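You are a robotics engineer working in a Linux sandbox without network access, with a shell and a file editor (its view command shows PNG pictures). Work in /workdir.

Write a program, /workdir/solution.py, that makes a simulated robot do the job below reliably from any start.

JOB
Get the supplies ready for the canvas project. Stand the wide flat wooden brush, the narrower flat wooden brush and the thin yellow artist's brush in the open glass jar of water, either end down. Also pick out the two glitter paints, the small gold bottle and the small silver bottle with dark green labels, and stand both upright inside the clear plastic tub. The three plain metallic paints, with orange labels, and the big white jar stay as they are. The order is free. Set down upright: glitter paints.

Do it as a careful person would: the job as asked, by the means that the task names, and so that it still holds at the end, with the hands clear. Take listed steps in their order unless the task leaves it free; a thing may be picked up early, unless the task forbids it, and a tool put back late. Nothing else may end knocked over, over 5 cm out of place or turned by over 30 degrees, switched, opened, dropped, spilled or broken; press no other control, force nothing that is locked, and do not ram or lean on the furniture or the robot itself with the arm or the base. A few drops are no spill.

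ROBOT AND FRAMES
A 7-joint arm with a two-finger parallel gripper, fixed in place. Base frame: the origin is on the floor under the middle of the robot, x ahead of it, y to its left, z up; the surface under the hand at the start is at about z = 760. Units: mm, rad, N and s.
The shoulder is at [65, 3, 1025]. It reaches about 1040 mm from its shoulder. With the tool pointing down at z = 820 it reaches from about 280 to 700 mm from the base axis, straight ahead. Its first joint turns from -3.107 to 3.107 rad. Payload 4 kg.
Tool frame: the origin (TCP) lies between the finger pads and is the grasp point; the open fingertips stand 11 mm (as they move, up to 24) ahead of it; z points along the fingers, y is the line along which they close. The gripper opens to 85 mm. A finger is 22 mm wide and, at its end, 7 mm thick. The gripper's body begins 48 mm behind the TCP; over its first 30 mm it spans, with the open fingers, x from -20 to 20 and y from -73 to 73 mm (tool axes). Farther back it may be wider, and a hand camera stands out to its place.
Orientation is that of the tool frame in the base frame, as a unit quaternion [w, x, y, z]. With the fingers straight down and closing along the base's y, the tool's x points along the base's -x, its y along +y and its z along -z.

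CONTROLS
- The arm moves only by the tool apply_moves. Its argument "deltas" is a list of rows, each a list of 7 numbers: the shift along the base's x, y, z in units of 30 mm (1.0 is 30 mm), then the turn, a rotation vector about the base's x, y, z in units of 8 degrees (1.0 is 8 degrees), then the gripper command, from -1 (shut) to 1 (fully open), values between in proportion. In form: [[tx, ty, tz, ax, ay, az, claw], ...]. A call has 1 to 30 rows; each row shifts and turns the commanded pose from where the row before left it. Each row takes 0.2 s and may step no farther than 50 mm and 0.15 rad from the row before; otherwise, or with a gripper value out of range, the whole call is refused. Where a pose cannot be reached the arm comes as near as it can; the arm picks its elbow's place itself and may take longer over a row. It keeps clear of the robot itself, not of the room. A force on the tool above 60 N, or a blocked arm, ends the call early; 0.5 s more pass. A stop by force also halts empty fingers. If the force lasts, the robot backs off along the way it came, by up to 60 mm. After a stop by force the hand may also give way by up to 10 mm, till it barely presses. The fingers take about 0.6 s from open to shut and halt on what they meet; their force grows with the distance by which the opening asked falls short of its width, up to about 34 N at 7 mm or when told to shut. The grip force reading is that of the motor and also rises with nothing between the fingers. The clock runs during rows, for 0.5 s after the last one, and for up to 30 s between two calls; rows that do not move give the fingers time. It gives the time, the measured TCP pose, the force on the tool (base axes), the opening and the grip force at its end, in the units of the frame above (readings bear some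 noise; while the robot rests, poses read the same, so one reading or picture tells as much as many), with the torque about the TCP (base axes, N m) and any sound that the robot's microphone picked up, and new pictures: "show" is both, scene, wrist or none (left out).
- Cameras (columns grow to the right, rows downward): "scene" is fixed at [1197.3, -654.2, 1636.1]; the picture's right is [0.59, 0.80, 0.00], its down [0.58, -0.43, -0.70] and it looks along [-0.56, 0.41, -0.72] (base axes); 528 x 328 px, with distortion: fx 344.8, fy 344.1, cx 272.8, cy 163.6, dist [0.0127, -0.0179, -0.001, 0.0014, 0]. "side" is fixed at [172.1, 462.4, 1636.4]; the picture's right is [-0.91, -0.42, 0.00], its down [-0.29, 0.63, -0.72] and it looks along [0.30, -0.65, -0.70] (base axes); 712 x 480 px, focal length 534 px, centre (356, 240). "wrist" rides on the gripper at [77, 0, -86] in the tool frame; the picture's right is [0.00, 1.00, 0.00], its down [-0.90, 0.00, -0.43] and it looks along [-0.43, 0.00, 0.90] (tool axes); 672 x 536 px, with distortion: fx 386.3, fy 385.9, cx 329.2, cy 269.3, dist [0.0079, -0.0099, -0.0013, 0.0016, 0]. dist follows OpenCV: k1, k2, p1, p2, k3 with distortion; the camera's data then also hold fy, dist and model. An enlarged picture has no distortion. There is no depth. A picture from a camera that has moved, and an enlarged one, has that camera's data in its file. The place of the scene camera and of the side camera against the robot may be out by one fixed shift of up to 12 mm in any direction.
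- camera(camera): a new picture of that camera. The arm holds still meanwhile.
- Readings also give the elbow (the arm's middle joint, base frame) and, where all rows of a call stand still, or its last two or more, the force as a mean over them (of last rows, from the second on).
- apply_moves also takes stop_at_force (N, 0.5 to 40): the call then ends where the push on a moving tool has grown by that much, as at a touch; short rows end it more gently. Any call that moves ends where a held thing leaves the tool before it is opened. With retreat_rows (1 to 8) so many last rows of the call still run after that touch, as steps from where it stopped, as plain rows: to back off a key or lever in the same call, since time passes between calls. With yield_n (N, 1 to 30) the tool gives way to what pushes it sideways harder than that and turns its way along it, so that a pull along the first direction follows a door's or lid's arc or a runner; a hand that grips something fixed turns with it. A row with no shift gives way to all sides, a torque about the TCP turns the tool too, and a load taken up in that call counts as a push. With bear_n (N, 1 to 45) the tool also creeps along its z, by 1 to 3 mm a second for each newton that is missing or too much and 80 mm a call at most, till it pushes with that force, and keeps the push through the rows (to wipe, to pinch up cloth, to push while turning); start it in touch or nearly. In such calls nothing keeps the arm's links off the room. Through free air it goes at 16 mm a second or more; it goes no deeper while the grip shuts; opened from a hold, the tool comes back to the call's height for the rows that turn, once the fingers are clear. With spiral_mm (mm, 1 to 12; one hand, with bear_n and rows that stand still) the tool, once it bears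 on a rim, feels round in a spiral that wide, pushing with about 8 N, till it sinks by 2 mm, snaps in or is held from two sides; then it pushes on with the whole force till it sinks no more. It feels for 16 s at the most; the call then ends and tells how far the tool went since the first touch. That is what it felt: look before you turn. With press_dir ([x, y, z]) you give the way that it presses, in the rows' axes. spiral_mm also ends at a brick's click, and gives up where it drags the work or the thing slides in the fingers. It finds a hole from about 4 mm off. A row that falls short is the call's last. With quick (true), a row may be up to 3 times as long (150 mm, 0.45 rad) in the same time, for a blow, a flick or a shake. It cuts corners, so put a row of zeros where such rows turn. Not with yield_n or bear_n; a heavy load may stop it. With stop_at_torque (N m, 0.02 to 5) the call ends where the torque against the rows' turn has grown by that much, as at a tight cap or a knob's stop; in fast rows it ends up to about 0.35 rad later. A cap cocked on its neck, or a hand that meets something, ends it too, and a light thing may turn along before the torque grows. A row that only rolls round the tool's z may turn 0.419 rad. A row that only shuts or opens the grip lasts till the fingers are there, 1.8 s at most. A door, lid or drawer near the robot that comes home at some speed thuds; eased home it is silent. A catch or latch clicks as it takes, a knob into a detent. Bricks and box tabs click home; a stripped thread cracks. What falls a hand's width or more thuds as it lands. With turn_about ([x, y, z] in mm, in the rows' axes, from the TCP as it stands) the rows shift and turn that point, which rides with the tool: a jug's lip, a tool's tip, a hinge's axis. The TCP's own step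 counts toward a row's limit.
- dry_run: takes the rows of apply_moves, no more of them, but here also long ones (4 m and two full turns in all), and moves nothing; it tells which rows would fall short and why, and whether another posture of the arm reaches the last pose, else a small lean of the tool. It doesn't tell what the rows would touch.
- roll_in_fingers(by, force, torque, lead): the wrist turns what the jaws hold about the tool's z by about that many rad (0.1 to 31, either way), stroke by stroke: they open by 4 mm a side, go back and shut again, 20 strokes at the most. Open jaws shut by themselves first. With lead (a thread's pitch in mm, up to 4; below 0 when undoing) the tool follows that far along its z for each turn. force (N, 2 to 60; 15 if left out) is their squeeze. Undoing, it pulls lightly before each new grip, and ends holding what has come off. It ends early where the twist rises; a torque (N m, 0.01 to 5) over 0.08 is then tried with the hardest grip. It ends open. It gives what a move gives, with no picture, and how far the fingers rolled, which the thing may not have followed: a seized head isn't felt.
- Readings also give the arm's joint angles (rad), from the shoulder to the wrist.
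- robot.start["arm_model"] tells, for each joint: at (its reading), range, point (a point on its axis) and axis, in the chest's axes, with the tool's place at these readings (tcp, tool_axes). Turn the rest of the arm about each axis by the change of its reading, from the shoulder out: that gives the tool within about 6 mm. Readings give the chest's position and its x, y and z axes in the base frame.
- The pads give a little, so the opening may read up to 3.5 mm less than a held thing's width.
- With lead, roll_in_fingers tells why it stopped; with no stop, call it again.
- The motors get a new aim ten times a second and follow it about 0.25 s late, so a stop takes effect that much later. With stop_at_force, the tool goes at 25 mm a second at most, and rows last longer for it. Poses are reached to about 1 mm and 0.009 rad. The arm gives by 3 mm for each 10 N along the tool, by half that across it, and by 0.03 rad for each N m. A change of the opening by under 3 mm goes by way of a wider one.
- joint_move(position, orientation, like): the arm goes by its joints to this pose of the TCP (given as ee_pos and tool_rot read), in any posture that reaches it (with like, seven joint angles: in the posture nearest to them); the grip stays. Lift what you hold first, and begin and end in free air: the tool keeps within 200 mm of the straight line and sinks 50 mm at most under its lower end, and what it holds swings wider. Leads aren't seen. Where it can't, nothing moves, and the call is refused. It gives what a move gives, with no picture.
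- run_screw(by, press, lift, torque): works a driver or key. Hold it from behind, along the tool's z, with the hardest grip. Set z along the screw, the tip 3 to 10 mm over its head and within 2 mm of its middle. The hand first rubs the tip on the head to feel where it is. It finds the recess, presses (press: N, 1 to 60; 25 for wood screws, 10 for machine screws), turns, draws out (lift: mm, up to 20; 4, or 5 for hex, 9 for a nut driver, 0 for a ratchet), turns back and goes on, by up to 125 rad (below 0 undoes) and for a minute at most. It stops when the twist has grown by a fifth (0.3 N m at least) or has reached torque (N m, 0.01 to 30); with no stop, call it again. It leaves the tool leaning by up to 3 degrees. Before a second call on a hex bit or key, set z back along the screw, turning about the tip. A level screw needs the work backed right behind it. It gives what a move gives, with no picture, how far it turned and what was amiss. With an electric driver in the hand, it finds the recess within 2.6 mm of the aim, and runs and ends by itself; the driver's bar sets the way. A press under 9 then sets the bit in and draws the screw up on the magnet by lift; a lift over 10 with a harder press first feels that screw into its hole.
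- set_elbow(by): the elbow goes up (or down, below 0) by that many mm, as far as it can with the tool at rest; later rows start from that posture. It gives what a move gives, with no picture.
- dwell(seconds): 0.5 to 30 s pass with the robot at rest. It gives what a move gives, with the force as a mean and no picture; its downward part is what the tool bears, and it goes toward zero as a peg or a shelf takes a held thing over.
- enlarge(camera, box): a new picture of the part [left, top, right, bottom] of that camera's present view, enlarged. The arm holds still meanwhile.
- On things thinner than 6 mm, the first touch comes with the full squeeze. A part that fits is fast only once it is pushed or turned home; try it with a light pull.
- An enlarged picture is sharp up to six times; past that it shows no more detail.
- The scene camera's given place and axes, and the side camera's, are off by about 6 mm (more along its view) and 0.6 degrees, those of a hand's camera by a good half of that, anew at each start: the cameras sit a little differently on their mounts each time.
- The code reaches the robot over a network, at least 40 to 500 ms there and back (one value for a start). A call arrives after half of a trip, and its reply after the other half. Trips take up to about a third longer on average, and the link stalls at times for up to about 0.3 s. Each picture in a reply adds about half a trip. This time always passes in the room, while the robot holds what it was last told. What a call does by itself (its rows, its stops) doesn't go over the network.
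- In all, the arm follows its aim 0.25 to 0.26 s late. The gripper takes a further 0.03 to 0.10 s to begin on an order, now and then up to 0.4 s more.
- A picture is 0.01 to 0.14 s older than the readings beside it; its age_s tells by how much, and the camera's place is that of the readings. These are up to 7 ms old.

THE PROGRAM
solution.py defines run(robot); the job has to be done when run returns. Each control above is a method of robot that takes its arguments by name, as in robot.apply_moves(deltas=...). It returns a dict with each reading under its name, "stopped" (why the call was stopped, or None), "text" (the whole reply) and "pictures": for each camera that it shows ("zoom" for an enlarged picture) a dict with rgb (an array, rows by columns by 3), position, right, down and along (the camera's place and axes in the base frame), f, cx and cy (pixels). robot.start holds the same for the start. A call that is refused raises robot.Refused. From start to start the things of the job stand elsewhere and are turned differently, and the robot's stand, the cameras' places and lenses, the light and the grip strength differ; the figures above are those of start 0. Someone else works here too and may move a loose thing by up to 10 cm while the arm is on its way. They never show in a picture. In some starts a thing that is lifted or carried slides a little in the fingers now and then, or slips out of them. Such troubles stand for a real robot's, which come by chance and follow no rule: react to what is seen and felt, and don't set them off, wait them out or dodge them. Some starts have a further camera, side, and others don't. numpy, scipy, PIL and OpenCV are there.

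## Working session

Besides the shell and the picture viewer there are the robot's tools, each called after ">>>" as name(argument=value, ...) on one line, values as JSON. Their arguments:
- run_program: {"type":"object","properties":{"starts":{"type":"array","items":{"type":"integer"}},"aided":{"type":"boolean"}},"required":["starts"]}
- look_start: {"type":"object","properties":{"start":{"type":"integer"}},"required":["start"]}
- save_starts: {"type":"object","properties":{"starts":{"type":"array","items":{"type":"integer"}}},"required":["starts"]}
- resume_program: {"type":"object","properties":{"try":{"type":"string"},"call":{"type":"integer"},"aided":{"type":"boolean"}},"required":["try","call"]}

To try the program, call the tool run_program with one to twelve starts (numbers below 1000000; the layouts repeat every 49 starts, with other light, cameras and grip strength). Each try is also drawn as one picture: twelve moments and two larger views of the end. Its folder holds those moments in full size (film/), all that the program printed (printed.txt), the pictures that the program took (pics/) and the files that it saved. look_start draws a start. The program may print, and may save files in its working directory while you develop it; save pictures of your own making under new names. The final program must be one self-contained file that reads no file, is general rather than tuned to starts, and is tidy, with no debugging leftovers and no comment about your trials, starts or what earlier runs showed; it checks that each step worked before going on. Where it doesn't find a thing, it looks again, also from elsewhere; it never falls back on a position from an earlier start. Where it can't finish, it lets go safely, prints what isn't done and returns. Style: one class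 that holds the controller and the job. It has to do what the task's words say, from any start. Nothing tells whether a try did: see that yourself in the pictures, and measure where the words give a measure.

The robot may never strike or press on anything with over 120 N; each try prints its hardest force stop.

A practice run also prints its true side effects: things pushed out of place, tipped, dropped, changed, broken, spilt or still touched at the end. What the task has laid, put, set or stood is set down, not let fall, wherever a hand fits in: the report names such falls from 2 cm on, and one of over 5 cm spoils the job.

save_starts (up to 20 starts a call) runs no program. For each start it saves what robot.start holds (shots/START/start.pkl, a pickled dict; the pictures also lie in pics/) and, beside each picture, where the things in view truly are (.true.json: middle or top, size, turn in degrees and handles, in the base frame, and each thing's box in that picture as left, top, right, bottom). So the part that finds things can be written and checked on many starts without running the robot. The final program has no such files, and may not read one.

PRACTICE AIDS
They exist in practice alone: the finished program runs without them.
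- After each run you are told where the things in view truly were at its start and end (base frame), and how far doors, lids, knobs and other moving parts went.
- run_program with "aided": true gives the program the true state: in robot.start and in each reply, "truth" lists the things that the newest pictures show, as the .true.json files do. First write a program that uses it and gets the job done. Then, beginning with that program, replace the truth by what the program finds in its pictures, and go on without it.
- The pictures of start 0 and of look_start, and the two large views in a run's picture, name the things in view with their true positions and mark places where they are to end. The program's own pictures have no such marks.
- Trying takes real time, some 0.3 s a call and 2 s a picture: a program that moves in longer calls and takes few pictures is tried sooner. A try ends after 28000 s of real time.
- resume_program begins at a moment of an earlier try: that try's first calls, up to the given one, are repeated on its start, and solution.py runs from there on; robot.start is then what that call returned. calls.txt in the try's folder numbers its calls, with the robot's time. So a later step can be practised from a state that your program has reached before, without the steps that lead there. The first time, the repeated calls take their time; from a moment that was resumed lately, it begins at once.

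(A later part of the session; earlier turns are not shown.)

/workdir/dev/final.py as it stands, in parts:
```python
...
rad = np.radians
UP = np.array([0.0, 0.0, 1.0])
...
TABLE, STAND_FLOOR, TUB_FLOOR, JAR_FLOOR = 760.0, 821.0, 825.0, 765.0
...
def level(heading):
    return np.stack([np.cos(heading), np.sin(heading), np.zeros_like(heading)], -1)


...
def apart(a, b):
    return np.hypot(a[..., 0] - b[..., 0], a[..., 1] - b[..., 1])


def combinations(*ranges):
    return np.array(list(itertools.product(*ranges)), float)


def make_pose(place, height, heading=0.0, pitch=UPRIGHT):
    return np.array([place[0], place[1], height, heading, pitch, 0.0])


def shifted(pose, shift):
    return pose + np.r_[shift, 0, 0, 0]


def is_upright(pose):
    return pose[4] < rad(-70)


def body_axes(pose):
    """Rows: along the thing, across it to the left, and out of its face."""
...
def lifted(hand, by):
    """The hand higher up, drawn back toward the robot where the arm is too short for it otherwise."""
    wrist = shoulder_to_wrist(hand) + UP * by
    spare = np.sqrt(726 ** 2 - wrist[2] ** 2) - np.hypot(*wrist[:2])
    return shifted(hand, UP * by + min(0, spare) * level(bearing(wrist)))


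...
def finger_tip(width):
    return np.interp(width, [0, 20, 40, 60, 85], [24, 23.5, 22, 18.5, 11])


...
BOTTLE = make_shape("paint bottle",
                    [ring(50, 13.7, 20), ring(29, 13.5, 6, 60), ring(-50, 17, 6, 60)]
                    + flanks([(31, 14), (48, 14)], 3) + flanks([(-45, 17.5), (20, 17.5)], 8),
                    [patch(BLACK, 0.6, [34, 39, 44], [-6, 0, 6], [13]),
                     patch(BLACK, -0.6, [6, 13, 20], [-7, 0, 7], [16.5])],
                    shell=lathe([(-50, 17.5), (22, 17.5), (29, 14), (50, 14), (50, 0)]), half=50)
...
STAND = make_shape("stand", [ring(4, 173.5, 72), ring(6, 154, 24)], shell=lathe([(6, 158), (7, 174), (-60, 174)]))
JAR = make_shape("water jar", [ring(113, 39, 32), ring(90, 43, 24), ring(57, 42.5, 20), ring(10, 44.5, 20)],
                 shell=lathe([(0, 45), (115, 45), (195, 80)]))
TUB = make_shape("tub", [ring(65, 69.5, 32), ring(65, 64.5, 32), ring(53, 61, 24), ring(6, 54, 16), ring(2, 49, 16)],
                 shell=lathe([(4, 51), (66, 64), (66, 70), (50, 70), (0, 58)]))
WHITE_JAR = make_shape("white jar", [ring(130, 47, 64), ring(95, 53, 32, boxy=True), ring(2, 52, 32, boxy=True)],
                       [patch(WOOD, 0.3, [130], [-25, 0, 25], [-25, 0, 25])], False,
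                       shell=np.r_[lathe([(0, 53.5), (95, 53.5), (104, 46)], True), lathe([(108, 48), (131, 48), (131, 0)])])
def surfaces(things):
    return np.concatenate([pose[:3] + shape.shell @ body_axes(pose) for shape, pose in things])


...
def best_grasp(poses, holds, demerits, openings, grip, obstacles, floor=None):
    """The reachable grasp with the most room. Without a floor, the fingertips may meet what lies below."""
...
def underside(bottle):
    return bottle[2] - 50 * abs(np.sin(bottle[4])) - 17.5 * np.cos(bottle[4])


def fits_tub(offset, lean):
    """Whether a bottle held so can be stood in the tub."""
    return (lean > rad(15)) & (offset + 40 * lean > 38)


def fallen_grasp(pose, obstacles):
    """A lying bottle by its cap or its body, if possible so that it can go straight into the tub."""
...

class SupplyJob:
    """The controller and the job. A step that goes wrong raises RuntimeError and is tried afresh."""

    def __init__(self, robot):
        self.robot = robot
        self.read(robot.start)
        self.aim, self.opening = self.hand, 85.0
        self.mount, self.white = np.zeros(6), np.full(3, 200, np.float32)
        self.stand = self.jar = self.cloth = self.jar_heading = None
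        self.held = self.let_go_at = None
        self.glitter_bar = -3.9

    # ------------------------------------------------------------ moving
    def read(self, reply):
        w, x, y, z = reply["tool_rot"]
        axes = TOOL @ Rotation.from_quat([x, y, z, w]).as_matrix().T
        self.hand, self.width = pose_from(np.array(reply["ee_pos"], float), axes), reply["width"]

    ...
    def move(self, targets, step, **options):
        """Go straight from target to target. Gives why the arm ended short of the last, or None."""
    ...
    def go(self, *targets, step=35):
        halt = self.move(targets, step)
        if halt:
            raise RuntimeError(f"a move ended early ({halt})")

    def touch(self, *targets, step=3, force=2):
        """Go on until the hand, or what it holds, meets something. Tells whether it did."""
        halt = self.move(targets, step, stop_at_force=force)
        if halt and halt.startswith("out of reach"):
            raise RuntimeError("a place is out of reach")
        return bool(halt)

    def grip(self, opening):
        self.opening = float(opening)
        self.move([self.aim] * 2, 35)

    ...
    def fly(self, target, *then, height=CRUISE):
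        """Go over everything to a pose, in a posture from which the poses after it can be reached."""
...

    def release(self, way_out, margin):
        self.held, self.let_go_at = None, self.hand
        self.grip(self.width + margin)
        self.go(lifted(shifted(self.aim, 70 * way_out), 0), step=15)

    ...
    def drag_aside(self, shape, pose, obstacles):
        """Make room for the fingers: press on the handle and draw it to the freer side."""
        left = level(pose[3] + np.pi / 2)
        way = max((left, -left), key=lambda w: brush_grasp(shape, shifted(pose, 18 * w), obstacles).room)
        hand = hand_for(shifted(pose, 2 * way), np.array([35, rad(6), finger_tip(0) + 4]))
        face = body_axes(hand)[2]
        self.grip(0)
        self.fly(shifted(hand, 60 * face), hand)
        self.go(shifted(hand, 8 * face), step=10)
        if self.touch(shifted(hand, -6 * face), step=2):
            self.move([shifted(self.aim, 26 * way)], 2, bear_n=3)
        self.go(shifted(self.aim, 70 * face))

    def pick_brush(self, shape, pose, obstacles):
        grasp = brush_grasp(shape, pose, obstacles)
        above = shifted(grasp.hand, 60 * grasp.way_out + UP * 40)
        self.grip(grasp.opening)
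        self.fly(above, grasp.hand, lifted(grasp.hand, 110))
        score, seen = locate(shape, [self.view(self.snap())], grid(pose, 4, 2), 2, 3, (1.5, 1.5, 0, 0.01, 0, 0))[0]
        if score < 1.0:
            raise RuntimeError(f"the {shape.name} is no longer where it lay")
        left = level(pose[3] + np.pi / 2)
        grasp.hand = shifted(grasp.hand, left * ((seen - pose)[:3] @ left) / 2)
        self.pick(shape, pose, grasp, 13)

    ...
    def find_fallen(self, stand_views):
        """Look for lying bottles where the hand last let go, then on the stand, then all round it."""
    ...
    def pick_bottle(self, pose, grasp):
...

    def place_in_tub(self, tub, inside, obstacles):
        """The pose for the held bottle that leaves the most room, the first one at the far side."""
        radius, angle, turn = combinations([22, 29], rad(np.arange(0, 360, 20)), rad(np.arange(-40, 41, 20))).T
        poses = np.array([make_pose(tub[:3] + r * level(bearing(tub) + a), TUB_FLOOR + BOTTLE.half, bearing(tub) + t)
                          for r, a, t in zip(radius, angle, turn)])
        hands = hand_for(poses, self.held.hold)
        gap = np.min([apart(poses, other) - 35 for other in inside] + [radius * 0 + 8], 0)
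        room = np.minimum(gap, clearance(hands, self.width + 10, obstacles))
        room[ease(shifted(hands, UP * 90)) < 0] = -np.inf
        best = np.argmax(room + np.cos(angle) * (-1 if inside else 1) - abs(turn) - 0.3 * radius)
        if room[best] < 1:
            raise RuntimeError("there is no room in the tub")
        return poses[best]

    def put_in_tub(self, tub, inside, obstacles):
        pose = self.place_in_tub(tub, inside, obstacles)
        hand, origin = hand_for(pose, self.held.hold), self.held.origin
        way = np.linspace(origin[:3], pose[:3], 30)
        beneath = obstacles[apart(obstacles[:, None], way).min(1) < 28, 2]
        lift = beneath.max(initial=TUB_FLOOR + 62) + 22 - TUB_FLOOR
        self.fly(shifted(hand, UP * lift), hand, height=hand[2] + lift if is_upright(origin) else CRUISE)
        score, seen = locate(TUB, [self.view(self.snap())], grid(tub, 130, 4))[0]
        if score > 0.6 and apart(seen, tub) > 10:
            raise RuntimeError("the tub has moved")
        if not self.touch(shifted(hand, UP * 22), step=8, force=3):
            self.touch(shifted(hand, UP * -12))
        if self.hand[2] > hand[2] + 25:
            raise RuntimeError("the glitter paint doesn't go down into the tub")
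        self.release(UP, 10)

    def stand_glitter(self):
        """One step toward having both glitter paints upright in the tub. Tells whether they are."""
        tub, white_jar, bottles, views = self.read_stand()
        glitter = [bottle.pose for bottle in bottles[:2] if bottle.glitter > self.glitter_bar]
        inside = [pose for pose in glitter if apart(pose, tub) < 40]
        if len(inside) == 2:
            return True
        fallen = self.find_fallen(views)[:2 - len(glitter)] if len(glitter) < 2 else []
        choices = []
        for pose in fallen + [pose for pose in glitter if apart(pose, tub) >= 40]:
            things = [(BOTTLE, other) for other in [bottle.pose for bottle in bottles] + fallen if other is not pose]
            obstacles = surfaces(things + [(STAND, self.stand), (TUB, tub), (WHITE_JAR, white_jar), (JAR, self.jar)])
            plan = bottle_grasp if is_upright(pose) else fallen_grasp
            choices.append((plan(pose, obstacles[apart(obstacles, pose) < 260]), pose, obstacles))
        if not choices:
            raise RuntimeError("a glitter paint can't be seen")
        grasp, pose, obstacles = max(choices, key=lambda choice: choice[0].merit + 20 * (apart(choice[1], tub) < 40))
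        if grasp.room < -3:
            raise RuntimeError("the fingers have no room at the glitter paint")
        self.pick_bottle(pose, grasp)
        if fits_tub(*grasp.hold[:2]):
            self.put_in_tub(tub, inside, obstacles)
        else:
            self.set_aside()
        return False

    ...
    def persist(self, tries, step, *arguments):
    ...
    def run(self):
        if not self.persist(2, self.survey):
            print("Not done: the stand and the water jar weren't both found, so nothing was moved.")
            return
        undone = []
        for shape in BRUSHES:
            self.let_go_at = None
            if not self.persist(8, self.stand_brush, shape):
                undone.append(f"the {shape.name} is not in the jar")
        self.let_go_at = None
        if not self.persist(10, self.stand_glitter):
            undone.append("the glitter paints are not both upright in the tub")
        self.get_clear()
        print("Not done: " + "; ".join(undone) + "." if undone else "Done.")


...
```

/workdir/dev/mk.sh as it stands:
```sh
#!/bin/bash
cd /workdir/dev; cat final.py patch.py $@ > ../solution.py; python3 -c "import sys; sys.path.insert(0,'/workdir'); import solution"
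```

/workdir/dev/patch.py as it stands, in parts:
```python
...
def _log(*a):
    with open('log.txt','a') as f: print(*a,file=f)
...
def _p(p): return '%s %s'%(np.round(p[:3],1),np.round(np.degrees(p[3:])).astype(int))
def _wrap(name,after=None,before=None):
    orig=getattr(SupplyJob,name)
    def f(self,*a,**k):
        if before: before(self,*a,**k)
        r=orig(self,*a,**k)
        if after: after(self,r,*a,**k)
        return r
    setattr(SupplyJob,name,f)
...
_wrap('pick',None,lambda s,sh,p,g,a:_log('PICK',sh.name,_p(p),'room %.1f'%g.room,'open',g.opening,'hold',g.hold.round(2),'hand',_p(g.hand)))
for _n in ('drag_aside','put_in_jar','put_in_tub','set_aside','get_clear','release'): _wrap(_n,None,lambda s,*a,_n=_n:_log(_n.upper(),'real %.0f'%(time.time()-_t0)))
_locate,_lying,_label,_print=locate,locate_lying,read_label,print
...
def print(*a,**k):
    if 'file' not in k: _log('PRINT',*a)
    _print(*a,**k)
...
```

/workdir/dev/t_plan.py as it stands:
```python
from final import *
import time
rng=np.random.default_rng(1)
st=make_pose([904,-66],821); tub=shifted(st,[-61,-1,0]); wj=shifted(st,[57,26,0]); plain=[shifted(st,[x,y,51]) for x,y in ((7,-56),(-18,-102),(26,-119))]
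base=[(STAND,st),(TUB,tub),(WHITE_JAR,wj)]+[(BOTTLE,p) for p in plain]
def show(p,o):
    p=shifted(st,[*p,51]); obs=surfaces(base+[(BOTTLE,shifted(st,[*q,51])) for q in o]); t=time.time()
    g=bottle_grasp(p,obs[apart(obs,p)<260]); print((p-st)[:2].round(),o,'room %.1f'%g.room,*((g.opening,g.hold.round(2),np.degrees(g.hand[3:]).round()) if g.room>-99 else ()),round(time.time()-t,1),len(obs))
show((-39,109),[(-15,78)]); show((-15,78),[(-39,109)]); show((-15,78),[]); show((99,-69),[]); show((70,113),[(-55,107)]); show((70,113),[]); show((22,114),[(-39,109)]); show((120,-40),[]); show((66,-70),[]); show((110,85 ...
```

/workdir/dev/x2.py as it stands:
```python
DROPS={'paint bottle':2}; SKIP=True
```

View /workdir/dev/a.png

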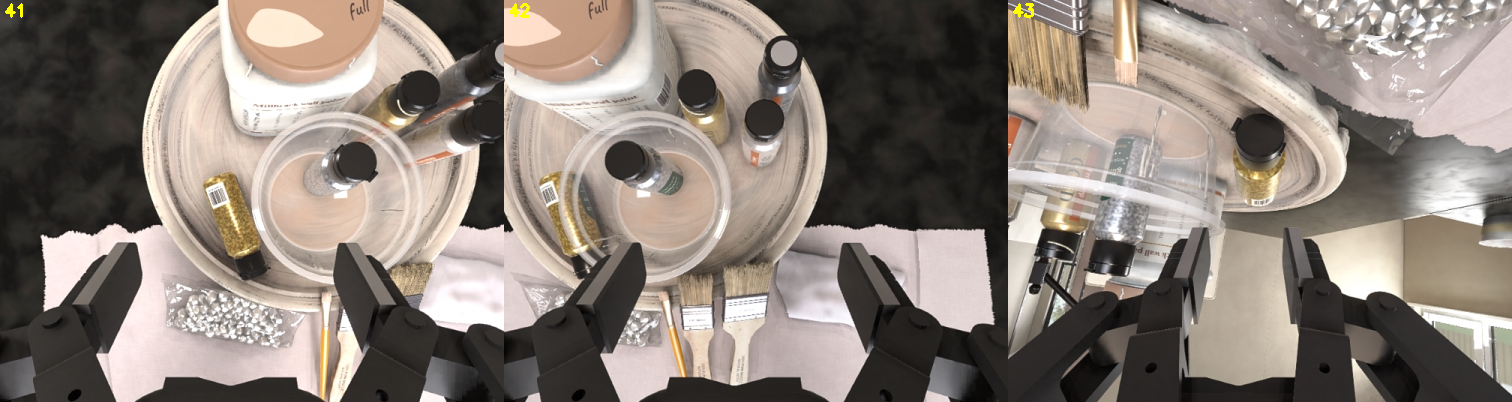

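```bash
cd /workdir/dev; python3 - <<'E'
s=open('final.py').read()
s=s.replace('''class SupplyJob:''','''def astride(pose, obstacles):
    """Both fingertips on the back of a lying bottle, to slide it along."""
    bank, offset, lean = combinations(rad(np.arange(-24, 25, 8)), [-35, -15, 5], rad(np.arange(-70, 71, 10))).T
    poses = pose + bank[:, None] * np.eye(6)[5]
    poses[:, :3] += (12.7 + 11 * abs(np.sin(lean)))[:, None] * body_axes(poses)[:, 2]
    return best_grasp(poses, np.c_[offset, lean, 0 * lean + finger_tip(24)],
                      4 * abs(bank) + abs(lean) + 0.05 * abs(offset + 15), [24], 24, obstacles, underside(pose))


def slide_for_room(pose, obstacles):
    """The free shift of a lying bottle that leaves the most room to grasp it."""
    def gap(shift):
        spine = pose[:3] + shift + np.arange(-40, 41, 10)[:, None] * body_axes(pose)[0]
        return np.linalg.norm(obstacles[:, None] - spine, axis=-1).min()

    shifts = [reach * level(heading) for reach in (14, 28) for heading in rad(np.arange(0, 360, 30))]
    free = [shift for shift in shifts if min(gap(shift / 2), gap(shift)) > min(gap(0), 17) - 2]
    return max(free, key=lambda shift: fallen_grasp(shifted(pose, shift), obstacles).merit, default=None)


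class SupplyJob:''')
a=s.index("        face = body_axes(hand)[2]\n        self.grip(0)"); b=s.index('    def pick_brush(')
s=s[:a]+'''        self.drag(hand, 0, body_axes(hand)[2], 26 * way)

'''+s[b:]
s=s.replace('''    def release(self, way_out, margin):''','''    def drag(self, hand, opening, way_out, shift):
        """Press the fingertips lightly on a thing, draw it along and lift them off."""
        self.grip(opening)
        self.fly(lifted(shifted(hand, 60 * way_out), 0), hand)
        self.go(shifted(hand, 10 * way_out), step=10)
        if self.touch(shifted(hand, -6 * way_out), step=2):
            self.move([shifted(self.aim, shift)], 2, bear_n=3, press_dir=(-way_out).tolist())
        self.go(lifted(shifted(self.aim, 70 * way_out), 0))

    def release(self, way_out, margin):''')
s=s.replace('''    def place_in_tub(self''','''    def slide_bottle(self, pose, obstacles):
        fingers, shift = astride(pose, obstacles), slide_for_room(pose, obstacles)
        if fingers.room < -1 or shift is None:
            raise RuntimeError("the fingers have no room at the fallen glitter paint")
        self.drag(fingers.hand, fingers.opening, UP, shift)

    def place_in_tub(self''')
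s=s.replace("lift = beneath.max(initial=TUB_FLOOR + 62) + 22 - TUB_FLOOR","lift = beneath.max(initial=TUB_FLOOR + 28) + 22 - TUB_FLOOR")
s=s.replace('''            raise RuntimeError("the glitter paint doesn't go down into the tub")
        self.release(UP, 10)
''','''            raise RuntimeError("the glitter paint doesn't go down into the tub")
        self.spots_in_tub.append(pose - tub)
        self.release(UP, 10)
''')
s=s.replace("        self.glitter_bar = -3.9\n","        self.glitter_bar, self.spots_in_tub = -4.4, []\n")
a=s.index("        inside = [pose for pose in glitter if apart(pose, tub) < 40]"); b=s.index("        if fits_tub(*grasp.hold[:2]):")
s=s[:a]+'''        loose = [pose for pose in glitter if all(apart(pose - tub, spot) > 16 for spot in self.spots_in_tub)]
        if len(glitter) < 2:
            loose += self.find_fallen(views)[:2 - len(glitter)]
        elif not loose:
            return True
        known = [bottle.pose for bottle in bottles] + [pose for pose in loose if not is_upright(pose)]
        choices = []
        for pose in [pose for pose in loose if apart(pose, tub) < 40] or loose:
            things = [(BOTTLE, other) for other in known if other is not pose]
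            obstacles = surfaces(things + [(STAND, self.stand), (TUB, tub), (WHITE_JAR, white_jar), (JAR, self.jar)])
            plan = bottle_grasp if is_upright(pose) else fallen_grasp
            choices.append((plan(pose, obstacles[apart(obstacles, pose) < 260]), pose, obstacles))
        if not choices:
            raise RuntimeError("a glitter paint can't be seen")
        grasp, pose, obstacles = max(choices, key=lambda choice: choice[0].merit)
        if grasp.room < 0 and not is_upright(pose):
            self.slide_bottle(pose, obstacles[apart(obstacles, pose) < 260])
            return False
        if grasp.room < -2:
            raise RuntimeError("the fingers have no room at the glitter paint")
        self.pick_bottle(pose, grasp)
        inside = [other for other in known if other is not pose and apart(other, tub) < 50]
'''+s[b:]
s=s.replace("self.persist(10, self.stand_glitter)","self.persist(14, self.stand_glitter)")
s=s.replace('''"""One step toward having both glitter paints upright in the tub. Tells whether they are."""''','''"""One step toward having both glitter paints set down upright in the tub. Tells whether they are."""''')
open('final.py','w').write(s)
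p=open('patch.py').read()
p=p.replace("for _n in ('drag_aside',","_wrap('drag',None,lambda s,h,o,w,sh:_log('DRAG',_p(h),o,sh.round()))\nfor _n in (")
open('patch.py','w').write(p)
E
cat > t_sl.py <<'E'
exec(open('t_plan.py').read().split('def show')[0])
obs=surfaces(base)
P=lambda p:'%s %s'%(p[:3].round(),np.degrees(p[3:]).round())
for x,y,h in ((822,17,196),(807,-1,209),(807,-1,29),(992,44,7),(992,44,187),(834,42,164),(900,40,60),(870,60,0),(843,-67,30),(843,-67,200),(843,-67,100)):
    pose=make_pose([x,y],838.5,rad(h),0)
    if x==843: pose[2]=852; pose[4]=rad(-15)
    o=obs[apart(obs,pose)<260]; t=time.time(); g=fallen_grasp(pose,o); print((x,y,h),'room %.1f'%g.room,g.hold.round(2) if g.room>-99 else '',round(time.time()-t,1),end=' ')
    if g.room<0:
        a=astride(pose,o); sh=slide_for_room(pose,o); print('| astride %.1f'%a.room,P(a.hand) if a.room>-99 else '',None if sh is None else (sh.round(),round(fallen_grasp(shifted(pose,sh),o).room,1)),round(time.time()-t),end='')
    print()
E
python3 t_sl.py; grep -h "label \[ 9[23].\. -[12]\|label \[88[89]\.\|label \[890" ../runs/017*/log.txt | awk '{print $(NF-2),$(NF-1),$NF}' | tr '\n' ' '
```

```text
(822, 17, 196) room -2.1 [39.    0.87 15.  ] 1.9 | astride 7.1 [844.  39. 873.] [-156.   18.   25.] (array([-12.,  -7.,   0.]), np.float64(0.7)) 16
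(807, -1, 209) room -4.7 [39.    0.87 15.  ] 1.5 | astride 0.1 [827.  27. 873.] [-147.    9.   24.] (array([-12.,  -7.,   0.]), np.float64(1.2)) 25
(807, -1, 29) room -5.2 [-36.    -1.22  15.  ] 1.8 | astride 4.7 [752. -16. 869.] [ 64. -52. -42.] (array([-28.,   0.,   0.]), np.float64(0.9)) 25
(992, 44, 7) room -11.9 [-36.    -1.05  15.  ] 0.8 | astride -3.5 [936.  51. 869.] [ 42. -52. -42.] (array([-14.,  24.,   0.]), np.float64(-2.0)) 18
(992, 44, 187) room -12.7 [12.   0.7 15. ] 0.8 | astride -6.4 [987.  58. 871.] [-147.   44.   35.] (array([-14.,  24.,   0.]), np.float64(-1.9)) 19
(834, 42, 164) room 3.1 [12.   0.7 15. ] 1.6 
(900, 40, 60) room -2.4 [39.   -0.52 15.  ] 0.8 | astride 4.0 [875.  28. 873.] [ 68. -18. -25.] (array([-12.,   7.,   0.]), np.float64(-0.3)) 6
(870, 60, 0) room 3.8 [39.   -0.52 15.  ] 1.3 
(843, -67, 30) room 3.1 [12.   -0.17 15.  ] 1.7 
(843, -67, 200) room 0.2 [39.    0.52 15.  ] 1.1 
(843, -67, 100) room -7.3 [39.    0.52 15.  ] 0.5 | astride 5.0 [834. -78. 887.] [ 89.  23. -17.] (array([-14.,   0.,   0.]), np.float64(-6.0)) 2
1. 0. ] [0.007 0. 0.742] 0.901 0. ] [0.008 0. 0.779] 1. 0. ] [0.009 0. 0.754] 1. 0. ] [0.007 0. 0.097] 0. 0. ] 1. 0. ] 0. 0. ] [0.006 0. 0.754] 1. 0. ] 1. 0. ] 0. 0. ] [0.006 0. 0.717] 1. 0. ] 0. 0. ] 1. 0. ] [0.01 0. 0.221] 1. 0. ] [0.011 0. 0.196] 1. 0. ] 0. 0. ] 0. 0. ] 0. 0. ] 1. 0. ] [0.008 0. 0.122] [0.008 0. 0.172] 0. 0. ] 0. 0.42 ] [0.008 0. 0.048] [0.009 0. 0.023] [0.008 0. 0.519] [0.008 0. 0.866] 0. 0.32 ] 
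```

```bash
cd /workdir/dev; echo "DROPS={'paint bottle':2,'wide brush':1,'narrow brush':1,'yellow brush':1}; DROP_P=0.7; DROP_AT={True:(70,200),False:(20,1000)}" > x2.py; bash mk.sh x2.py; cat > lg.sh <<'E'
#!/bin/bash
# short log
grep -v "^   [a-zJ]\|locate stand\|locate white\|locate paint\|GET_CLEAR\|SURVEY\|^  lying .* brush\|locate tub\|locate cap\|^PUT_IN\|^RELEASE" /workdir/runs/$1*/log.txt | sed 's/\[  *0 -90  *0\]//g; s/  */ /g; s/ brush//g; s/paint bottle/bottle/g; s/\[ /[/g; s/\. /,/g' | cut -c1-${2:-170}
E
```

```text
(no output)
```

>>> run_program(starts=[1031,1032,1041,1055], aided=true)

```text
start 1031: the program ran to its end; ended at 1844 s after 999 calls; force stops 2, the hardest at 74 N; side effects: none; picture: runs/018_start1031/film.png
truly, at the start (base frame, mm): wide chip brush middle [686.0, -32.0, 803.0], turned -10.0 degrees; rinsing jar middle [310.0, -271.0, 817.0], turned -60.0 degrees; round display stand middle [904.0, 34.0, 794.0], turned -90.0 degrees; narrow chip brush middle [682.0, 12.0, 806.0], turned -6.0 degrees; yellow artist brush middle [675.0, 36.0, 802.0], turned 0.0 degrees; gold glitter paint bottle middle [1003.0, -35.0, 867.0], turned 67.0 degrees; clear mixing tub middle [843.0, 33.0, 854.0], turned -90.0 degrees; silver glitter paint bottle middle [851.0, 147.0, 867.0], turned -51.0 degrees; drop cloth middle [643.0, 9.0, 763.0]; zip bag middle [723.0, 132.0, 789.0]
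truly, at the end (base frame, mm): wide chip brush middle [296.0, -288.0, 856.0], turned 28.0 degrees; rinsing jar middle [313.0, -277.0, 817.0], turned -70.0 degrees; round display stand middle [904.0, 34.0, 794.0], turned -90.0 degrees; narrow chip brush middle [295.0, -273.0, 859.0], turned 12.0 degrees; yellow artist brush middle [339.0, -260.0, 850.0], turned 132.0 degrees; gold glitter paint bottle middle [1003.0, -35.0, 867.0], turned 67.0 degrees; clear mixing tub middle [843.0, 33.0, 854.0], turned -90.0 degrees; silver glitter paint bottle middle [864.0, 34.0, 871.0], turned -58.0 degrees; gold glitter paint flip lid middle [1003.0, -35.0, 919.0], turned to -0.0 degrees (shut 0.0, open 150.0); brown jar lid middle [961.0, 60.0, 945.0], turned -89.0 degrees; black bottle cap middle [1003.0, -35.0, 908.0], turned 67.0 degrees; silver paint flip lid middle [930.0, -85.0, 919.0], turned to -0.0 degrees (shut 0.0, open 150.0); gold paint flip lid middle [911.0, -22.0, 919.0], turned to -0.0 degrees (shut 0.0, open 150.0); black bottle cap middle [930.0, -85.0, 908.0], turned -70.0 degrees; black bottle cap middle [911.0, -22.0, 908.0], turned -98.0 degrees; pearl paint flip lid middle [885.0, -68.0, 919.0], turned to -0.0 degrees (shut 0.0, open 150.0)
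truly, parts that move: pearl paint flip lid turns from 0 (shut) to 150 (open) degrees: -0 at the start, -0 to -0 on the way, -0 at the end; gold paint flip lid turns from 0 (shut) to 150 (open) degrees: -0 at the start, -0 to -0 on the way, -0 at the end; silver paint flip lid turns from 0 (shut) to 150 (open) degrees: -0 at the start, -0 to -0 on the way, -0 at the end; silver glitter paint flip lid turns from 0 (shut) to 150 (open) degrees: -0 at the start, -0 to -0 on the way, -0 at the end; gold glitter paint flip lid turns from 0 (shut) to 150 (open) degrees: -0 at the start, -0 to -0 on the way, -0 at the end
Setback: the narrow brush slipped out of the fingers
Setback: the fingers missed the narrow brush
Setback: the yellow brush slipped out of the fingers
Setback: a move ended early (stopped in row 10: the force on the tool passed its limit at 70 N (the readings are from after the stop); the commanded pose is now the measured one)
Setback: a move ended early (stopped in row 4: the force on the tool passed its limit at 74 N (the readings are from after the stop); the commanded pose is now the measured one)
Setback: the fingers missed the paint bottle
Setback: the fingers missed the paint bottle
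Setback: the fingers missed the paint bottle
Setback: the fingers missed the paint bottle
Setback: the fingers missed the paint bottle
Setback: the fingers missed the paint bottle
Setback: the fingers missed the paint bottle
Setback: the fingers missed the paint bottle
Setback: the fingers missed the paint bottle
Setback: the fingers missed the paint bottle
Setback: the fingers missed the paint bottle
Setback: the fingers missed the paint bottle
Setback: the fingers missed the paint bottle
Not done: the glitter paints are not both upright in the tub.

start 1032: the program ran to its end; ended at 3037 s after 1511 calls; force stops 0; side effects: gold glitter was dropped, not set down; gold glitter paint bottle was let fall 8 cm into its place; picture: runs/018_start1032/film.png
truly, at the start (base frame, mm): wide chip brush middle [686.0, -82.0, 803.0], turned -10.0 degrees; rinsing jar middle [325.0, -55.0, 817.0], turned 80.0 degrees; round display stand middle [904.0, -16.0, 794.0], turned -90.0 degrees; narrow chip brush middle [682.0, -38.0, 806.0], turned -6.0 degrees; yellow artist brush middle [675.0, -14.0, 802.0], turned 0.0 degrees; gold glitter paint bottle middle [974.0, 97.0, 867.0], turned 97.0 degrees; clear mixing tub middle [843.0, -17.0, 854.0], turned -90.0 degrees; silver glitter paint bottle middle [849.0, 91.0, 867.0], turned -47.0 degrees
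truly, at the end (base frame, mm): wide chip brush middle [325.0, -75.0, 852.0], turned 91.0 degrees; rinsing jar middle [325.0, -55.0, 817.0], turned 80.0 degrees; round display stand middle [904.0, -16.0, 794.0], turned -90.0 degrees; narrow chip brush middle [325.0, -66.0, 852.0], turned 91.0 degrees; yellow artist brush middle [326.0, -51.0, 847.0], turned 91.0 degrees; gold glitter paint bottle middle [976.0, 92.0, 869.0], turned 82.0 degrees; clear mixing tub middle [843.0, -17.0, 854.0], turned -90.0 degrees; silver glitter paint bottle middle [866.0, -17.0, 871.0], turned -51.0 degrees; small white canvas middle [600.0, -525.0, 768.0], turned -90.0 degrees; white rag middle [718.0, -202.0, 770.0]
truly, parts that move: pearl paint flip lid turns from 0 (shut) to 150 (open) degrees: -0 at the start, -0 to -0 on the way, -0 at the end; gold paint flip lid turns from 0 (shut) to 150 (open) degrees: -0 at the start, -0 to -0 on the way, -0 at the end; silver paint flip lid turns from 0 (shut) to 150 (open) degrees: -0 at the start, -0 to -0 on the way, -0 at the end; silver glitter paint flip lid turns from 0 (shut) to 150 (open) degrees: -0 at the start, -0 to -0 on the way, -0 at the end; gold glitter paint flip lid turns from 0 (shut) to 150 (open) degrees: -0 at the start, -0 to -0 on the way, -0 at the end
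Setback: the wide brush slipped out of the fingers
Setback: the yellow brush slipped out of the fingers
Setback: the paint bottle slipped out of the fingers
Setback: the paint bottle slipped out of the fingers
While getting clear: the hand can't rise clear
Setback: the paint bottle slipped out of the fingers
Setback: a glitter paint can't be seen
Setback: a glitter paint can't be seen
Setback: a glitter paint can't be seen
Setback: a glitter paint can't be seen
Setback: a glitter paint can't be seen
Setback: a glitter paint can't be seen
Setback: a glitter paint can't be seen
Setback: a glitter paint can't be seen
Setback: a glitter paint can't be seen
Setback: a glitter paint can't be seen
Not done: the glitter paints are not both upright in the tub.

start 1041: the program crashed; ended at 1923 s after 1033 calls; force stops 0; side effects: silver glitter tipped; silver glitter was dropped, not set down; narrow brush was dropped, not set down; picture: runs/018_start1041/film.png
truly, at the start (base frame, mm): wide chip brush middle [686.0, -132.0, 803.0], turned -10.0 degrees; rinsing jar middle [400.0, -519.0, 817.0], turned 138.0 degrees; round display stand middle [904.0, -66.0, 794.0], turned -90.0 degrees; narrow chip brush middle [682.0, -88.0, 806.0], turned -6.0 degrees; yellow artist brush middle [675.0, -64.0, 802.0], turned 0.0 degrees; gold glitter paint bottle middle [865.0, 43.0, 867.0], turned -93.0 degrees; clear mixing tub middle [843.0, -67.0, 854.0], turned -90.0 degrees; silver glitter paint bottle middle [889.0, 12.0, 867.0], turned -76.0 degrees; drop cloth middle [643.0, -91.0, 763.0]
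truly, at the end (base frame, mm): wide chip brush middle [666.0, -146.0, 766.0], turned -20.0 degrees; rinsing jar middle [400.0, -519.0, 817.0], turned 138.0 degrees; round display stand middle [904.0, -66.0, 794.0], turned -90.0 degrees; narrow chip brush middle [507.0, -414.0, 764.0], turned 95.0 degrees; yellow artist brush middle [587.0, -426.0, 765.0], turned 54.0 degrees; gold glitter paint bottle middle [866.0, -68.0, 871.0], turned -60.0 degrees; clear mixing tub middle [842.0, -68.0, 854.0], turned -89.0 degrees; silver glitter paint bottle middle [954.0, 44.0, 840.0], turned -56.0 degrees; white rag middle [718.0, -251.0, 770.0]; pearl paint flip lid middle [885.0, -168.0, 919.0], turned to -0.0 degrees (shut 0.0, open 150.0); black bottle cap middle [886.0, -168.0, 908.0], turned -86.0 degrees; silver paint flip lid middle [930.0, -185.0, 919.0], turned to -0.0 degrees (shut 0.0, open 150.0); black bottle cap middle [930.0, -185.0, 908.0], turned -70.0 degrees; pearl paint bottle middle [886.0, -168.0, 867.0], turned -86.0 degrees; silver paint bottle middle [930.0, -185.0, 867.0], turned -70.0 degrees; gold paint flip lid middle [911.0, -122.0, 919.0], turned to -0.0 degrees (shut 0.0, open 150.0)
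truly, parts that move: pearl paint flip lid turns from 0 (shut) to 150 (open) degrees: -0 at the start, -0 to -0 on the way, -0 at the end; gold paint flip lid turns from 0 (shut) to 150 (open) degrees: -0 at the start, -0 to -0 on the way, -0 at the end; silver paint flip lid turns from 0 (shut) to 150 (open) degrees: -0 at the start, -0 to -0 on the way, -0 at the end; silver glitter paint flip lid turns from 0 (shut) to 150 (open) degrees: -0 at the start, -0 to -0 on the way, 0 at the end; gold glitter paint flip lid turns from 0 (shut) to 150 (open) degrees: -0 at the start, -0 to -0 on the way, -0 at the end
Setback: the wide brush can't be seen
Setback: the wide brush can't be seen
Setback: the wide brush can't be seen
Setback: the wide brush can't be seen
Setback: the wide brush can't be seen
Setback: the wide brush can't be seen
Setback: the wide brush can't be seen
Setback: the wide brush can't be seen
Setback: the narrow brush slipped out of the fingers
Setback: the narrow brush is out of reach
Setback: the narrow brush is out of reach
Setback: the narrow brush is out of reach
Setback: the narrow brush is out of reach
Setback: the narrow brush is out of reach
Setback: the yellow brush slipped out of the fingers
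Setback: the paint bottle slipped out of the fingers
Setback: the paint bottle slipped out of the fingers
Traceback (most recent call last):
  File "solution.py", line 1168, in run
    try: job.run()
         ~~~~~~~^^
  File "solution.py", line 1083, in run
    if not self.persist(14, self.stand_glitter):
           ~~~~~~~~~~~~^^^^^^^^^^^^^^^^^^^^^^^^
  File "solution.py", line 1066, in persist
    if step(*arguments):
       ~~~~^^^^^^^^^^^^
  File "solution.py", line 1038, in stand_glitter
    self.slide_bottle(pose, obstacles[apart(obstacles, pose) < 260])
    ~~~~~~~~~~~~~~~~~^^^^^^^^^^^^^^^^^^^^^^^^^^^^^^^^^^^^^^^^^^^^^^^
  File "solution.py", line 982, in slide_bottle
    fingers, shift = astride(pose, obstacles), slide_for_room(pose, obstacles)
                                               ~~~~~~~~~~~~~~^^^^^^^^^^^^^^^^^
  File "solution.py", line 583, in slide_for_room
    free = [shift for shift in shifts if min(gap(shift / 2), gap(shift)) > min(gap(0), 17) - 2]
                                             ~~~^^^^^^^^^^^
  File "solution.py", line 580, in gap
    return np.linalg.norm(obstacles[:, None] - spine, axis=-1).min()
           ~~~~~~~~~~~~~~~~~~~~~~~~~~~~~~~~~~~~~~~~~~~~~~~~~~~~~~~^^
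ValueError: zero-size array to reduction operation minimum which has no identity

start 1055: the program ran to its end; ended at 1529 s after 774 calls; force stops 0; side effects: silver glitter tipped; silver glitter was dropped, not set down; silver glitter paint bottle was let fall 7 cm into its place; picture: runs/018_start1055/film.png
truly, at the start (base frame, mm): wide chip brush middle [427.0, -543.0, 803.0], turned -55.0 degrees; rinsing jar middle [11.0, -493.0, 817.0], turned 178.0 degrees; round display stand middle [628.0, -650.0, 794.0], turned -135.0 degrees; narrow chip brush middle [455.0, -509.0, 806.0], turned -51.0 degrees; yellow artist brush middle [467.0, -487.0, 802.0], turned -45.0 degrees; gold glitter paint bottle middle [678.0, -546.0, 867.0], turned -138.0 degrees; clear mixing tub middle [585.0, -608.0, 854.0], turned -135.0 degrees; silver glitter paint bottle middle [673.0, -585.0, 867.0], turned -121.0 degrees
truly, at the end (base frame, mm): wide chip brush middle [-7.0, -504.0, 853.0], turned 45.0 degrees; rinsing jar middle [11.0, -493.0, 817.0], turned 178.0 degrees; round display stand middle [628.0, -650.0, 794.0], turned -135.0 degrees; narrow chip brush middle [1.0, -499.0, 851.0], turned 35.0 degrees; yellow artist brush middle [13.0, -491.0, 847.0], turned 31.0 degrees; gold glitter paint bottle middle [592.0, -639.0, 871.0], turned -106.0 degrees; clear mixing tub middle [577.0, -608.0, 854.0], turned -134.0 degrees; silver glitter paint bottle middle [581.0, -604.0, 842.0], turned -54.0 degrees; gold glitter paint flip lid middle [592.0, -639.0, 923.0], turned to -0.0 degrees (shut 0.0, open 150.0); pearl paint flip lid middle [543.0, -709.0, 919.0], turned to -0.0 degrees (shut 0.0, open 150.0); black bottle cap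 middle [592.0, -639.0, 912.0], turned -106.0 degrees; black bottle cap middle [543.0, -709.0, 908.0], turned -131.0 degrees; gold paint flip lid middle [593.0, -695.0, 919.0], turned to -0.0 degrees (shut 0.0, open 150.0); black bottle cap middle [593.0, -695.0, 908.0], turned -143.0 degrees; silver paint flip lid middle [562.0, -753.0, 919.0], turned to -0.0 degrees (shut 0.0, open 150.0); black bottle cap middle [562.0, -753.0, 908.0], turned -115.0 degrees
truly, parts that move: pearl paint flip lid turns from 0 (shut) to 150 (open) degrees: -0 at the start, -0 to -0 on the way, -0 at the end; gold paint flip lid turns from 0 (shut) to 150 (open) degrees: -0 at the start, -0 to -0 on the way, -0 at the end; silver paint flip lid turns from 0 (shut) to 150 (open) degrees: -0 at the start, -0 to -0 on the way, -0 at the end; silver glitter paint flip lid turns from 0 (shut) to 150 (open) degrees: -0 at the start, -0 to -0 on the way, 0 at the end; gold glitter paint flip lid turns from 0 (shut) to 150 (open) degrees: -0 at the start, -0 to -0 on the way, -0 at the end
Setback: the wide brush slipped out of the fingers
Setback: the narrow brush slipped out of the fingers
Setback: the paint bottle slipped out of the fingers
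Setback: the fingers have no room at the fallen glitter paint
Setback: the fingers have no room at the fallen glitter paint
Setback: the fingers have no room at the fallen glitter paint
Setback: the fingers have no room at the fallen glitter paint
Setback: the fingers have no room at the fallen glitter paint
Setback: the fingers have no room at the fallen glitter paint
Setback: the fingers have no room at the fallen glitter paint
Setback: the fingers have no room at the fallen glitter paint
Setback: the fingers have no room at the fallen glitter paint
Setback: the fingers have no room at the fallen glitter paint
Setback: the fingers have no room at the fallen glitter paint
Setback: the fingers have no room at the fallen glitter paint
Not done: the glitter paints are not both upright in the tub.
```

```bash
cd /workdir; dev/lg.sh 018_start1031 150 | head -64
```

```text
 locate water jar [311.4 -267.4 760,] [0.7, 0.7, 0.7, 0.35, 0.31, 0.29, 0.28]
SEARCH [664,25.] {'wide': '[685.2 -31.6 803.1] [170 23 -19]', 'narrow': '[680.7 12.8 807.4] [174 26 -10]', 'yellow': '[673.5 37,803,] [180 26 0]'}
 locate wide [684.8 -31.8 803.1] [170 23 -19] [1.91, 1.91]
PICK wide [685.2 -31.6 803.1] [170 23 -19] room 3.9 open 32 hold [48.5 0.1 12.42] hand [634.9 -26.9 794.4] [168 29 -20]
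HOLD 45.5 8.0 13.9
 locate water jar [309.1 -269.5 760,] [0.67, 0.67, 0.43, 0.22, 0.22, 0.16]
HOLD 45.5 8.0 13.9
SEARCH [309,-270.] {}
SEARCH [664,25.] {'narrow': '[680.5 13.1 806.4] [174 26 -11]', 'yellow': '[673.6 37.3 802.8] [180 26 0]'}
DRAG [633.9 10.5 814.4] [173 32 -12] 0 [-3,-26,0.]
SEARCH [664,25.] {'narrow': '[678.5 5.7 806,] [169 25 -16]', 'yellow': '[673.4 37.2 803.1] [180 27 0]'}
DRAG [631.8 4.9 814.1] [167 31 -17] 0 [-5,-26,0.]
SEARCH [664,25.] {'narrow': '[675.5 -2.7 803.5] [164 23 -19]', 'yellow': '[673.5 37.2 803.5] [180 26 0]'}
 locate narrow [675.1 -2.7 803.5] [164 23 -19] [1.96, 1.96]
PICK narrow [675.5 -2.7 803.5] [164 23 -19] room 2.4 open 28 hold [43.5 0.1 12.42] hand [630.3 5.6 796.6] [162 29 -20]
DROP INJECTED row 2
PRINT Setback: the narrow slipped out of the fingers
SEARCH [409,-260.] {}
SEARCH [664,25.] {'yellow': '[672.9 37.8 802.9] [180 27 0]', 'narrow': '[636,-61.2 762.6] [184 0 25]'}
 locate narrow [636.1 -61.9 762.6] [184 0 25] [1.58, 1.58]
PICK narrow [636,-61.2 762.6] [184 0 25] room 22.5 open 32 hold [48.5 0.1 12.42] hand [586.1 -59.7 774.2] [-174 5 25]
PRINT Setback: the fingers missed the narrow
SEARCH [409,-260.] {}
SEARCH [664,25.] {'yellow': '[673.1 37.6 803.2] [180 27 0]', 'narrow': '[637.1 -59.7 767.1] [184 -1 -8]'}
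 locate narrow [635.1 -60.2 767.1] [184 -1 -8] [1.59, 1.58]
PICK narrow [637.1 -59.7 767.1] [184 -1 -8] room 40.9 open 32 hold [48.5 0.1 12.42] hand [587.6 -64.7 779.8] [-177 5 -8]
HOLD 45.5 6.0 25.5
 locate water jar [309.4 -269.8 760,] [0.64, 0.64, 0.2, 0.2, 0.17, 0.15]
HOLD 47.0 6.0 25.5
SEARCH [309,-270.] {}
SEARCH [664,25.] {'yellow': '[673,37.7 802.7] [180 26 0]'}
 locate yellow [672,37.7 802.7] [180 26 0] [2.05, 2.05]
PICK yellow [673,37.7 802.7] [180 26 0] room 50.0 open 22 hold [45,0.1 12.85] hand [625.8 37.9 793.5] [180 32 0]
HOLD 43.5 6.0 13.4
 locate water jar [309.4 -269.5 760,] [0.64, 0.59, 0.26, 0.21, 0.2, 0.14]
HOLD 43.5 10.0 17.4
DROP INJECTED row 2
PRINT Setback: the yellow slipped out of the fingers
SEARCH [313,-262.] {}
SEARCH [664,25.] {}
SEARCH [546,-73.] {}
SEARCH [427,-171.] {'yellow': '[283.2 -317.8 795.6] [62 -26 0]'}
DRAG [291.8 -297.4 837.2] [62 -20 0] 0 [-23,12,0.]
PRINT Setback: a move ended early (stopped in row 10: the force on the tool passed its limit at 70 N (the readings are from after the stop); the comma
SEARCH [313,-262.] {}
SEARCH [664,25.] {}
SEARCH [546,-73.] {}
SEARCH [427,-171.] {'narrow': '[299.8 -322.3 805.5] [70 -39 -10]', 'yellow': '[327.3 -339.6 804.9] [92 -18 0]'}
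DRAG [324.4 -311.9 842.9] [92 -12 0] 0 [-26,-1,0.]
PRINT Setback: a move ended early (stopped in row 4: the force on the tool passed its limit at 74 N (the readings are from after the stop); the comman
SEARCH [313,-262.] {}
SEARCH [664,25.] {}
SEARCH [546,-73.] {}
SEARCH [427,-171.] {'yellow': '[318,-334.5 828,] [74 -13 0]'}
DRAG [324.5 -304.2 863.5] [74 -7 0] 0 [-25,7,0.]
SEARCH [313,-262.] {}
SEARCH [664,25.] {}
SEARCH [546,-73.] {}
SEARCH [427,-171.] {}
SEARCH [898,34.] {}
STAND tub [842,34.1] wj [961.2 61.1] bar -5.04 [850,148.] -3.76 [1002,-34.] -4.19 [929,-85.] -5.89 [909,-21.] -6.02 [884,-67.] -6.63
PICK bottle [849.9 147.6 872,] room 15.5 open 38 hold [39,1.05 13,] hand [843.5 146.5 922.3] [10 -30 0]
STAND tub [842.2 33.9] wj [960.7 61,] bar -4.77 [864,35.] -3.88 [1002,-34.] -4.12 [910,-21.] -5.41 [929,-85.] -5.99 [884,-67.] -6.61
PICK bottle [1002,-34.1 872,] room 3.4 open 38 hold [42,0.52 17,] hand [988.5 -39.8 922.5] [23 -60 0]
```

```bash
cd /workdir; grep END runs/018*/log.txt; grep -B2 -A6 "PICK paint bottle \[1002" runs/018_start1031/log.txt | cut -c1-200 | head -19
```

```text
runs/018_start1031/log.txt:END real 10424
runs/018_start1032/log.txt:END real 4730
runs/018_start1041/log.txt:END real 3212
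runs/018_start1055/log.txt:END real 2651
   shot 90
  locate cap [1001.7  -34.6  872. ] [  0 -90   0] [1.24, 1.24]
PICK paint bottle [1002.   -34.1  872. ] [  0 -90   0] room 3.4 open 38 hold [42.    0.52 17.  ] hand [988.5 -39.8 922.5] [ 23 -60   0]
   mv [988.5 -39.8 952.5] [ 23 -60   0] err [ 0.7 -1.1  0.9] q [-0.2  1.2 -0.   0.6 -1.   0.6  1.2] w 37.8 g 0.1 t 1165.5  
   mv [988.5 -39.8 922.5] [ 23 -60   0] err [ 0.1 -0.7  3.9] q [-0.2  1.2 -0.1  0.6 -1.   0.6  1.3] w 37.8 g 0.0 t 1168.8 {'stop_at_force': 3} stopped in row 11: the force on the tool changed b
   mv [988.6 -40.5 927.4] [ 23 -60   0] err [-0.4 -0.1 -0.5] q [-0.2  1.2 -0.1  0.6 -1.   0.6  1.3] w 37.8 g 0.1 t 1169.6  
   mv [988.5 -39.8 952.5] [ 23 -60   0] err [-1.9  0.2 -0.4] q [-0.2  1.2 -0.   0.6 -1.   0.6  1.2] w 37.8 g 0.0 t 1170.9  
PRINT Setback: the fingers missed the paint bottle
GET_CLEAR real 4869
--
   shot 111
  locate cap [1001.6  -34.7  872. ] [  0 -90   0] [1.24, 1.24]
PICK paint bottle [1002.   -34.3  872. ] [  0 -90   0] room 3.4 open 38 hold [42.    0.52 17.  ] hand [988.4 -40.1 922.5] [ 23 -60   0]
   mv [988.4 -40.1 952.5] [ 23 -60   0] err [ 0.6 -0.6  0.1] q [-0.2  1.2 -0.   0.6 -0.9  0.6  1.2] w 38.4 g 0.1 t 1332.5  
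   mv [988.4 -40.1 922.5] [ 23 -60   0] err [ 0.1 -0.4  3.6] q [-0.2  1.2 -0.1  0.6 -1.   0.6  1.3] w 38.4 g 0.0 t 1335.7 {'stop_at_force': 3} stopped in row 11: the force on the tool changed b
   mv [988.5 -40.5 927.1] [ 23 -60   0] err [-0.2  0.  -0.5] q [-0.2  1.2 -0.1  0.6 -1.   0.6  1.3] w 38.4 g 0.2 t 1336.5  
   mv [988.4 -40.1 952.5] [ 23 -60   0] err [-0.2  0.9 -0.3] q [-0.2  1.2 -0.1  0.6 -0.9  0.6  1.2] w 38.4 g 0.0 t 1337.9  
PRINT Setback: the fingers missed the paint bottle
GET_CLEAR real 5973
```

```bash
cd /workdir; dev/lg.sh 018_start1032 150 | grep -v "^HOLD\|locate" | head -40
```

```text
SEARCH [673,-12.] {'wide': '[685.7 -83.2 803.5] [170 23 -19]', 'narrow': '[681.7 -39,807.2] [174 26 -10]', 'yellow': '[674.2 -14.6 803.3] [180 27 0]'}
PICK wide [685.7 -83.2 803.5] [170 23 -19] room 4.4 open 32 hold [48.5 0.1 12.42] hand [635.3 -78.7 794.8] [168 29 -20]
DROP INJECTED row 4
PRINT Setback: the wide slipped out of the fingers
SEARCH [634,-79.] {'wide': '[677.6 -88.6 766.7] [153 2 10]', 'yellow': '[675.5 -14.2 801.4] [180 27 0]', 'narrow': '[681,-38,805.8] [174 26 -4]'}
DRAG [644.1 -68.6 792.7] [154 8 10] 0 [-12,-23,0.]
SEARCH [634,-79.] {'wide': '[668.9 -102,767.9] [162 2 11]', 'yellow': '[674.3 -14.6 801.6] [180 26 0]', 'narrow': '[681.7 -38.7 806,] [174 25 -9]'}
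DRAG [632.8 -87,793.8] [163 8 11] 0 [-8,-25,0.]
SEARCH [634,-79.] {'wide': '[661.8 -114.4 766.2] [173 0 -4]', 'yellow': '[674.5 -14.5 801.6] [180 26 0]', 'narrow': '[679.8 -39.1 806,] [175 26 2]'}
PICK wide [661.8 -114.4 766.2] [173 0 -4] room 16.3 open 32 hold [48.5 0.1 12.42] hand [612.2 -109.5 778.7] [173 6 -4]
SEARCH [325,-56.] {}
SEARCH [673,-12.] {'narrow': '[680.2 -38.9 806.2] [174 26 -10]', 'yellow': '[674.3 -14.4 803.2] [180 27 0]'}
DRAG [633.7 -41,814.5] [173 31 -11] 0 [-3,-26,0.]
SEARCH [673,-12.] {'narrow': '[684.3 -48,807.4] [174 26 -13]', 'yellow': '[673.8 -14.5 802.5] [181 26 0]'}
PICK narrow [684.3 -48,807.4] [174 26 -13] room 2.9 open 28 hold [48.5 0.1 12.42] hand [634.2 -46.4 796.3] [173 32 -14]
SEARCH [325,-56.] {}
SEARCH [673,-12.] {'yellow': '[673.5 -14.1 802.9] [180 26 0]'}
PICK yellow [673.5 -14.1 802.9] [180 26 0] room 45.8 open 22 hold [45,0.1 12.85] hand [626.3 -14.6 793.8] [-180 32 0]
DROP INJECTED row 1
PRINT Setback: the yellow slipped out of the fingers
SEARCH [625,-15.] {'yellow': '[671.6 -15.9 802.1] [182 26 0]'}
PICK yellow [671.6 -15.9 802.1] [182 26 0] room 44.6 open 22 hold [45,0.1 12.85] hand [624.4 -17.7 793.3] [-178 32 0]
SEARCH [325,-56.] {'narrow': '[232.5 141.7 808.8] [274 -8 9]'}
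STAND tub [842.8 -17.8] wj [960.3 9.2] bar -5.14 [848,90.] -3.76 [973,96.] -4.19 [910,-73.] -6.08 [929,-137.] -6.15 [885,-119.] -6.67
PICK bottle [848.2 89.8 872,] room 10.8 open 38 hold [39,1.05 13,] hand [841.7 89.1 922.3] [6 -30 0]
DROP INJECTED row 1
PRINT Setback: the bottle slipped out of the fingers
STAND tub [842.8 -17.7] wj [960.9 9.1] bar -5.18 [849,89.] -3.75 [973,96.] -4.22 [910,-73.] -6.13 [929,-136.] -6.13 [885,-119.] -6.74
PICK bottle [849.4 88.5 872,] room 10.1 open 38 hold [39,1.05 13,] hand [842.9 87.8 922.3] [6 -30 0]
PRINT Setback: the bottle slipped out of the fingers
PRINT While getting clear: the hand can't rise clear
STAND tub [842.8 -17.8] wj [960.5 9.1] bar -5.06 [848,84.] -3.78 [973,96.] -4.25 [929,-137.] -5.87 [910,-73.] -6.06 [885,-119.] -6.73
PICK bottle [848,83.7 872,] room 8.4 open 38 hold [39,1.05 13,] hand [841.6 83,922.3] [6 -30 0]
STAND tub [842.8 -17.7] wj [960.4 9.1] bar -4.77 [866,-18.] -4.02 [973,97.] -4.17 [910,-73.] -5.37 [929,-136.] -5.86 [885,-119.] -6.74
PICK bottle [972.7 96.5 872,] room 4.9 open 38 hold [39,0.35 13,] hand [962.6 103.4 915.4] [-34 -70 0]
PRINT Setback: the bottle slipped out of the fingers
STAND tub [842.9 -17.7] wj [960.7 8.9] bar -4.77 [867,-18.] -3.93 [910,-73.] -5.44 [929,-136.] -6.23 [885,-119.] -6.68
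 lying fallen bottle 0.95 [807.7 213.8 850.4] [4 -2 0]; 0.92 [809.3 259.3 803.3] [-3 -7 0]; 0.88 [810.9 207.9 842.4] [346 5 0];
 lying fallen bottle 0.95 [801,-201.3 873.4] [29 -33 0]; 0.95 [821.8 188.3 824.7] [330 -8 0]; 0.95 [793.4 -220.8 846.8] [33 -2 0];
 lying fallen bottle 0.98 [520,-36.3 865.5] [88 -7 0]; 0.84 [509.5 185.2 785.4] [216 0 0]; 0.84 [523.6 -145.8 841.9] [100 -8 0];
```

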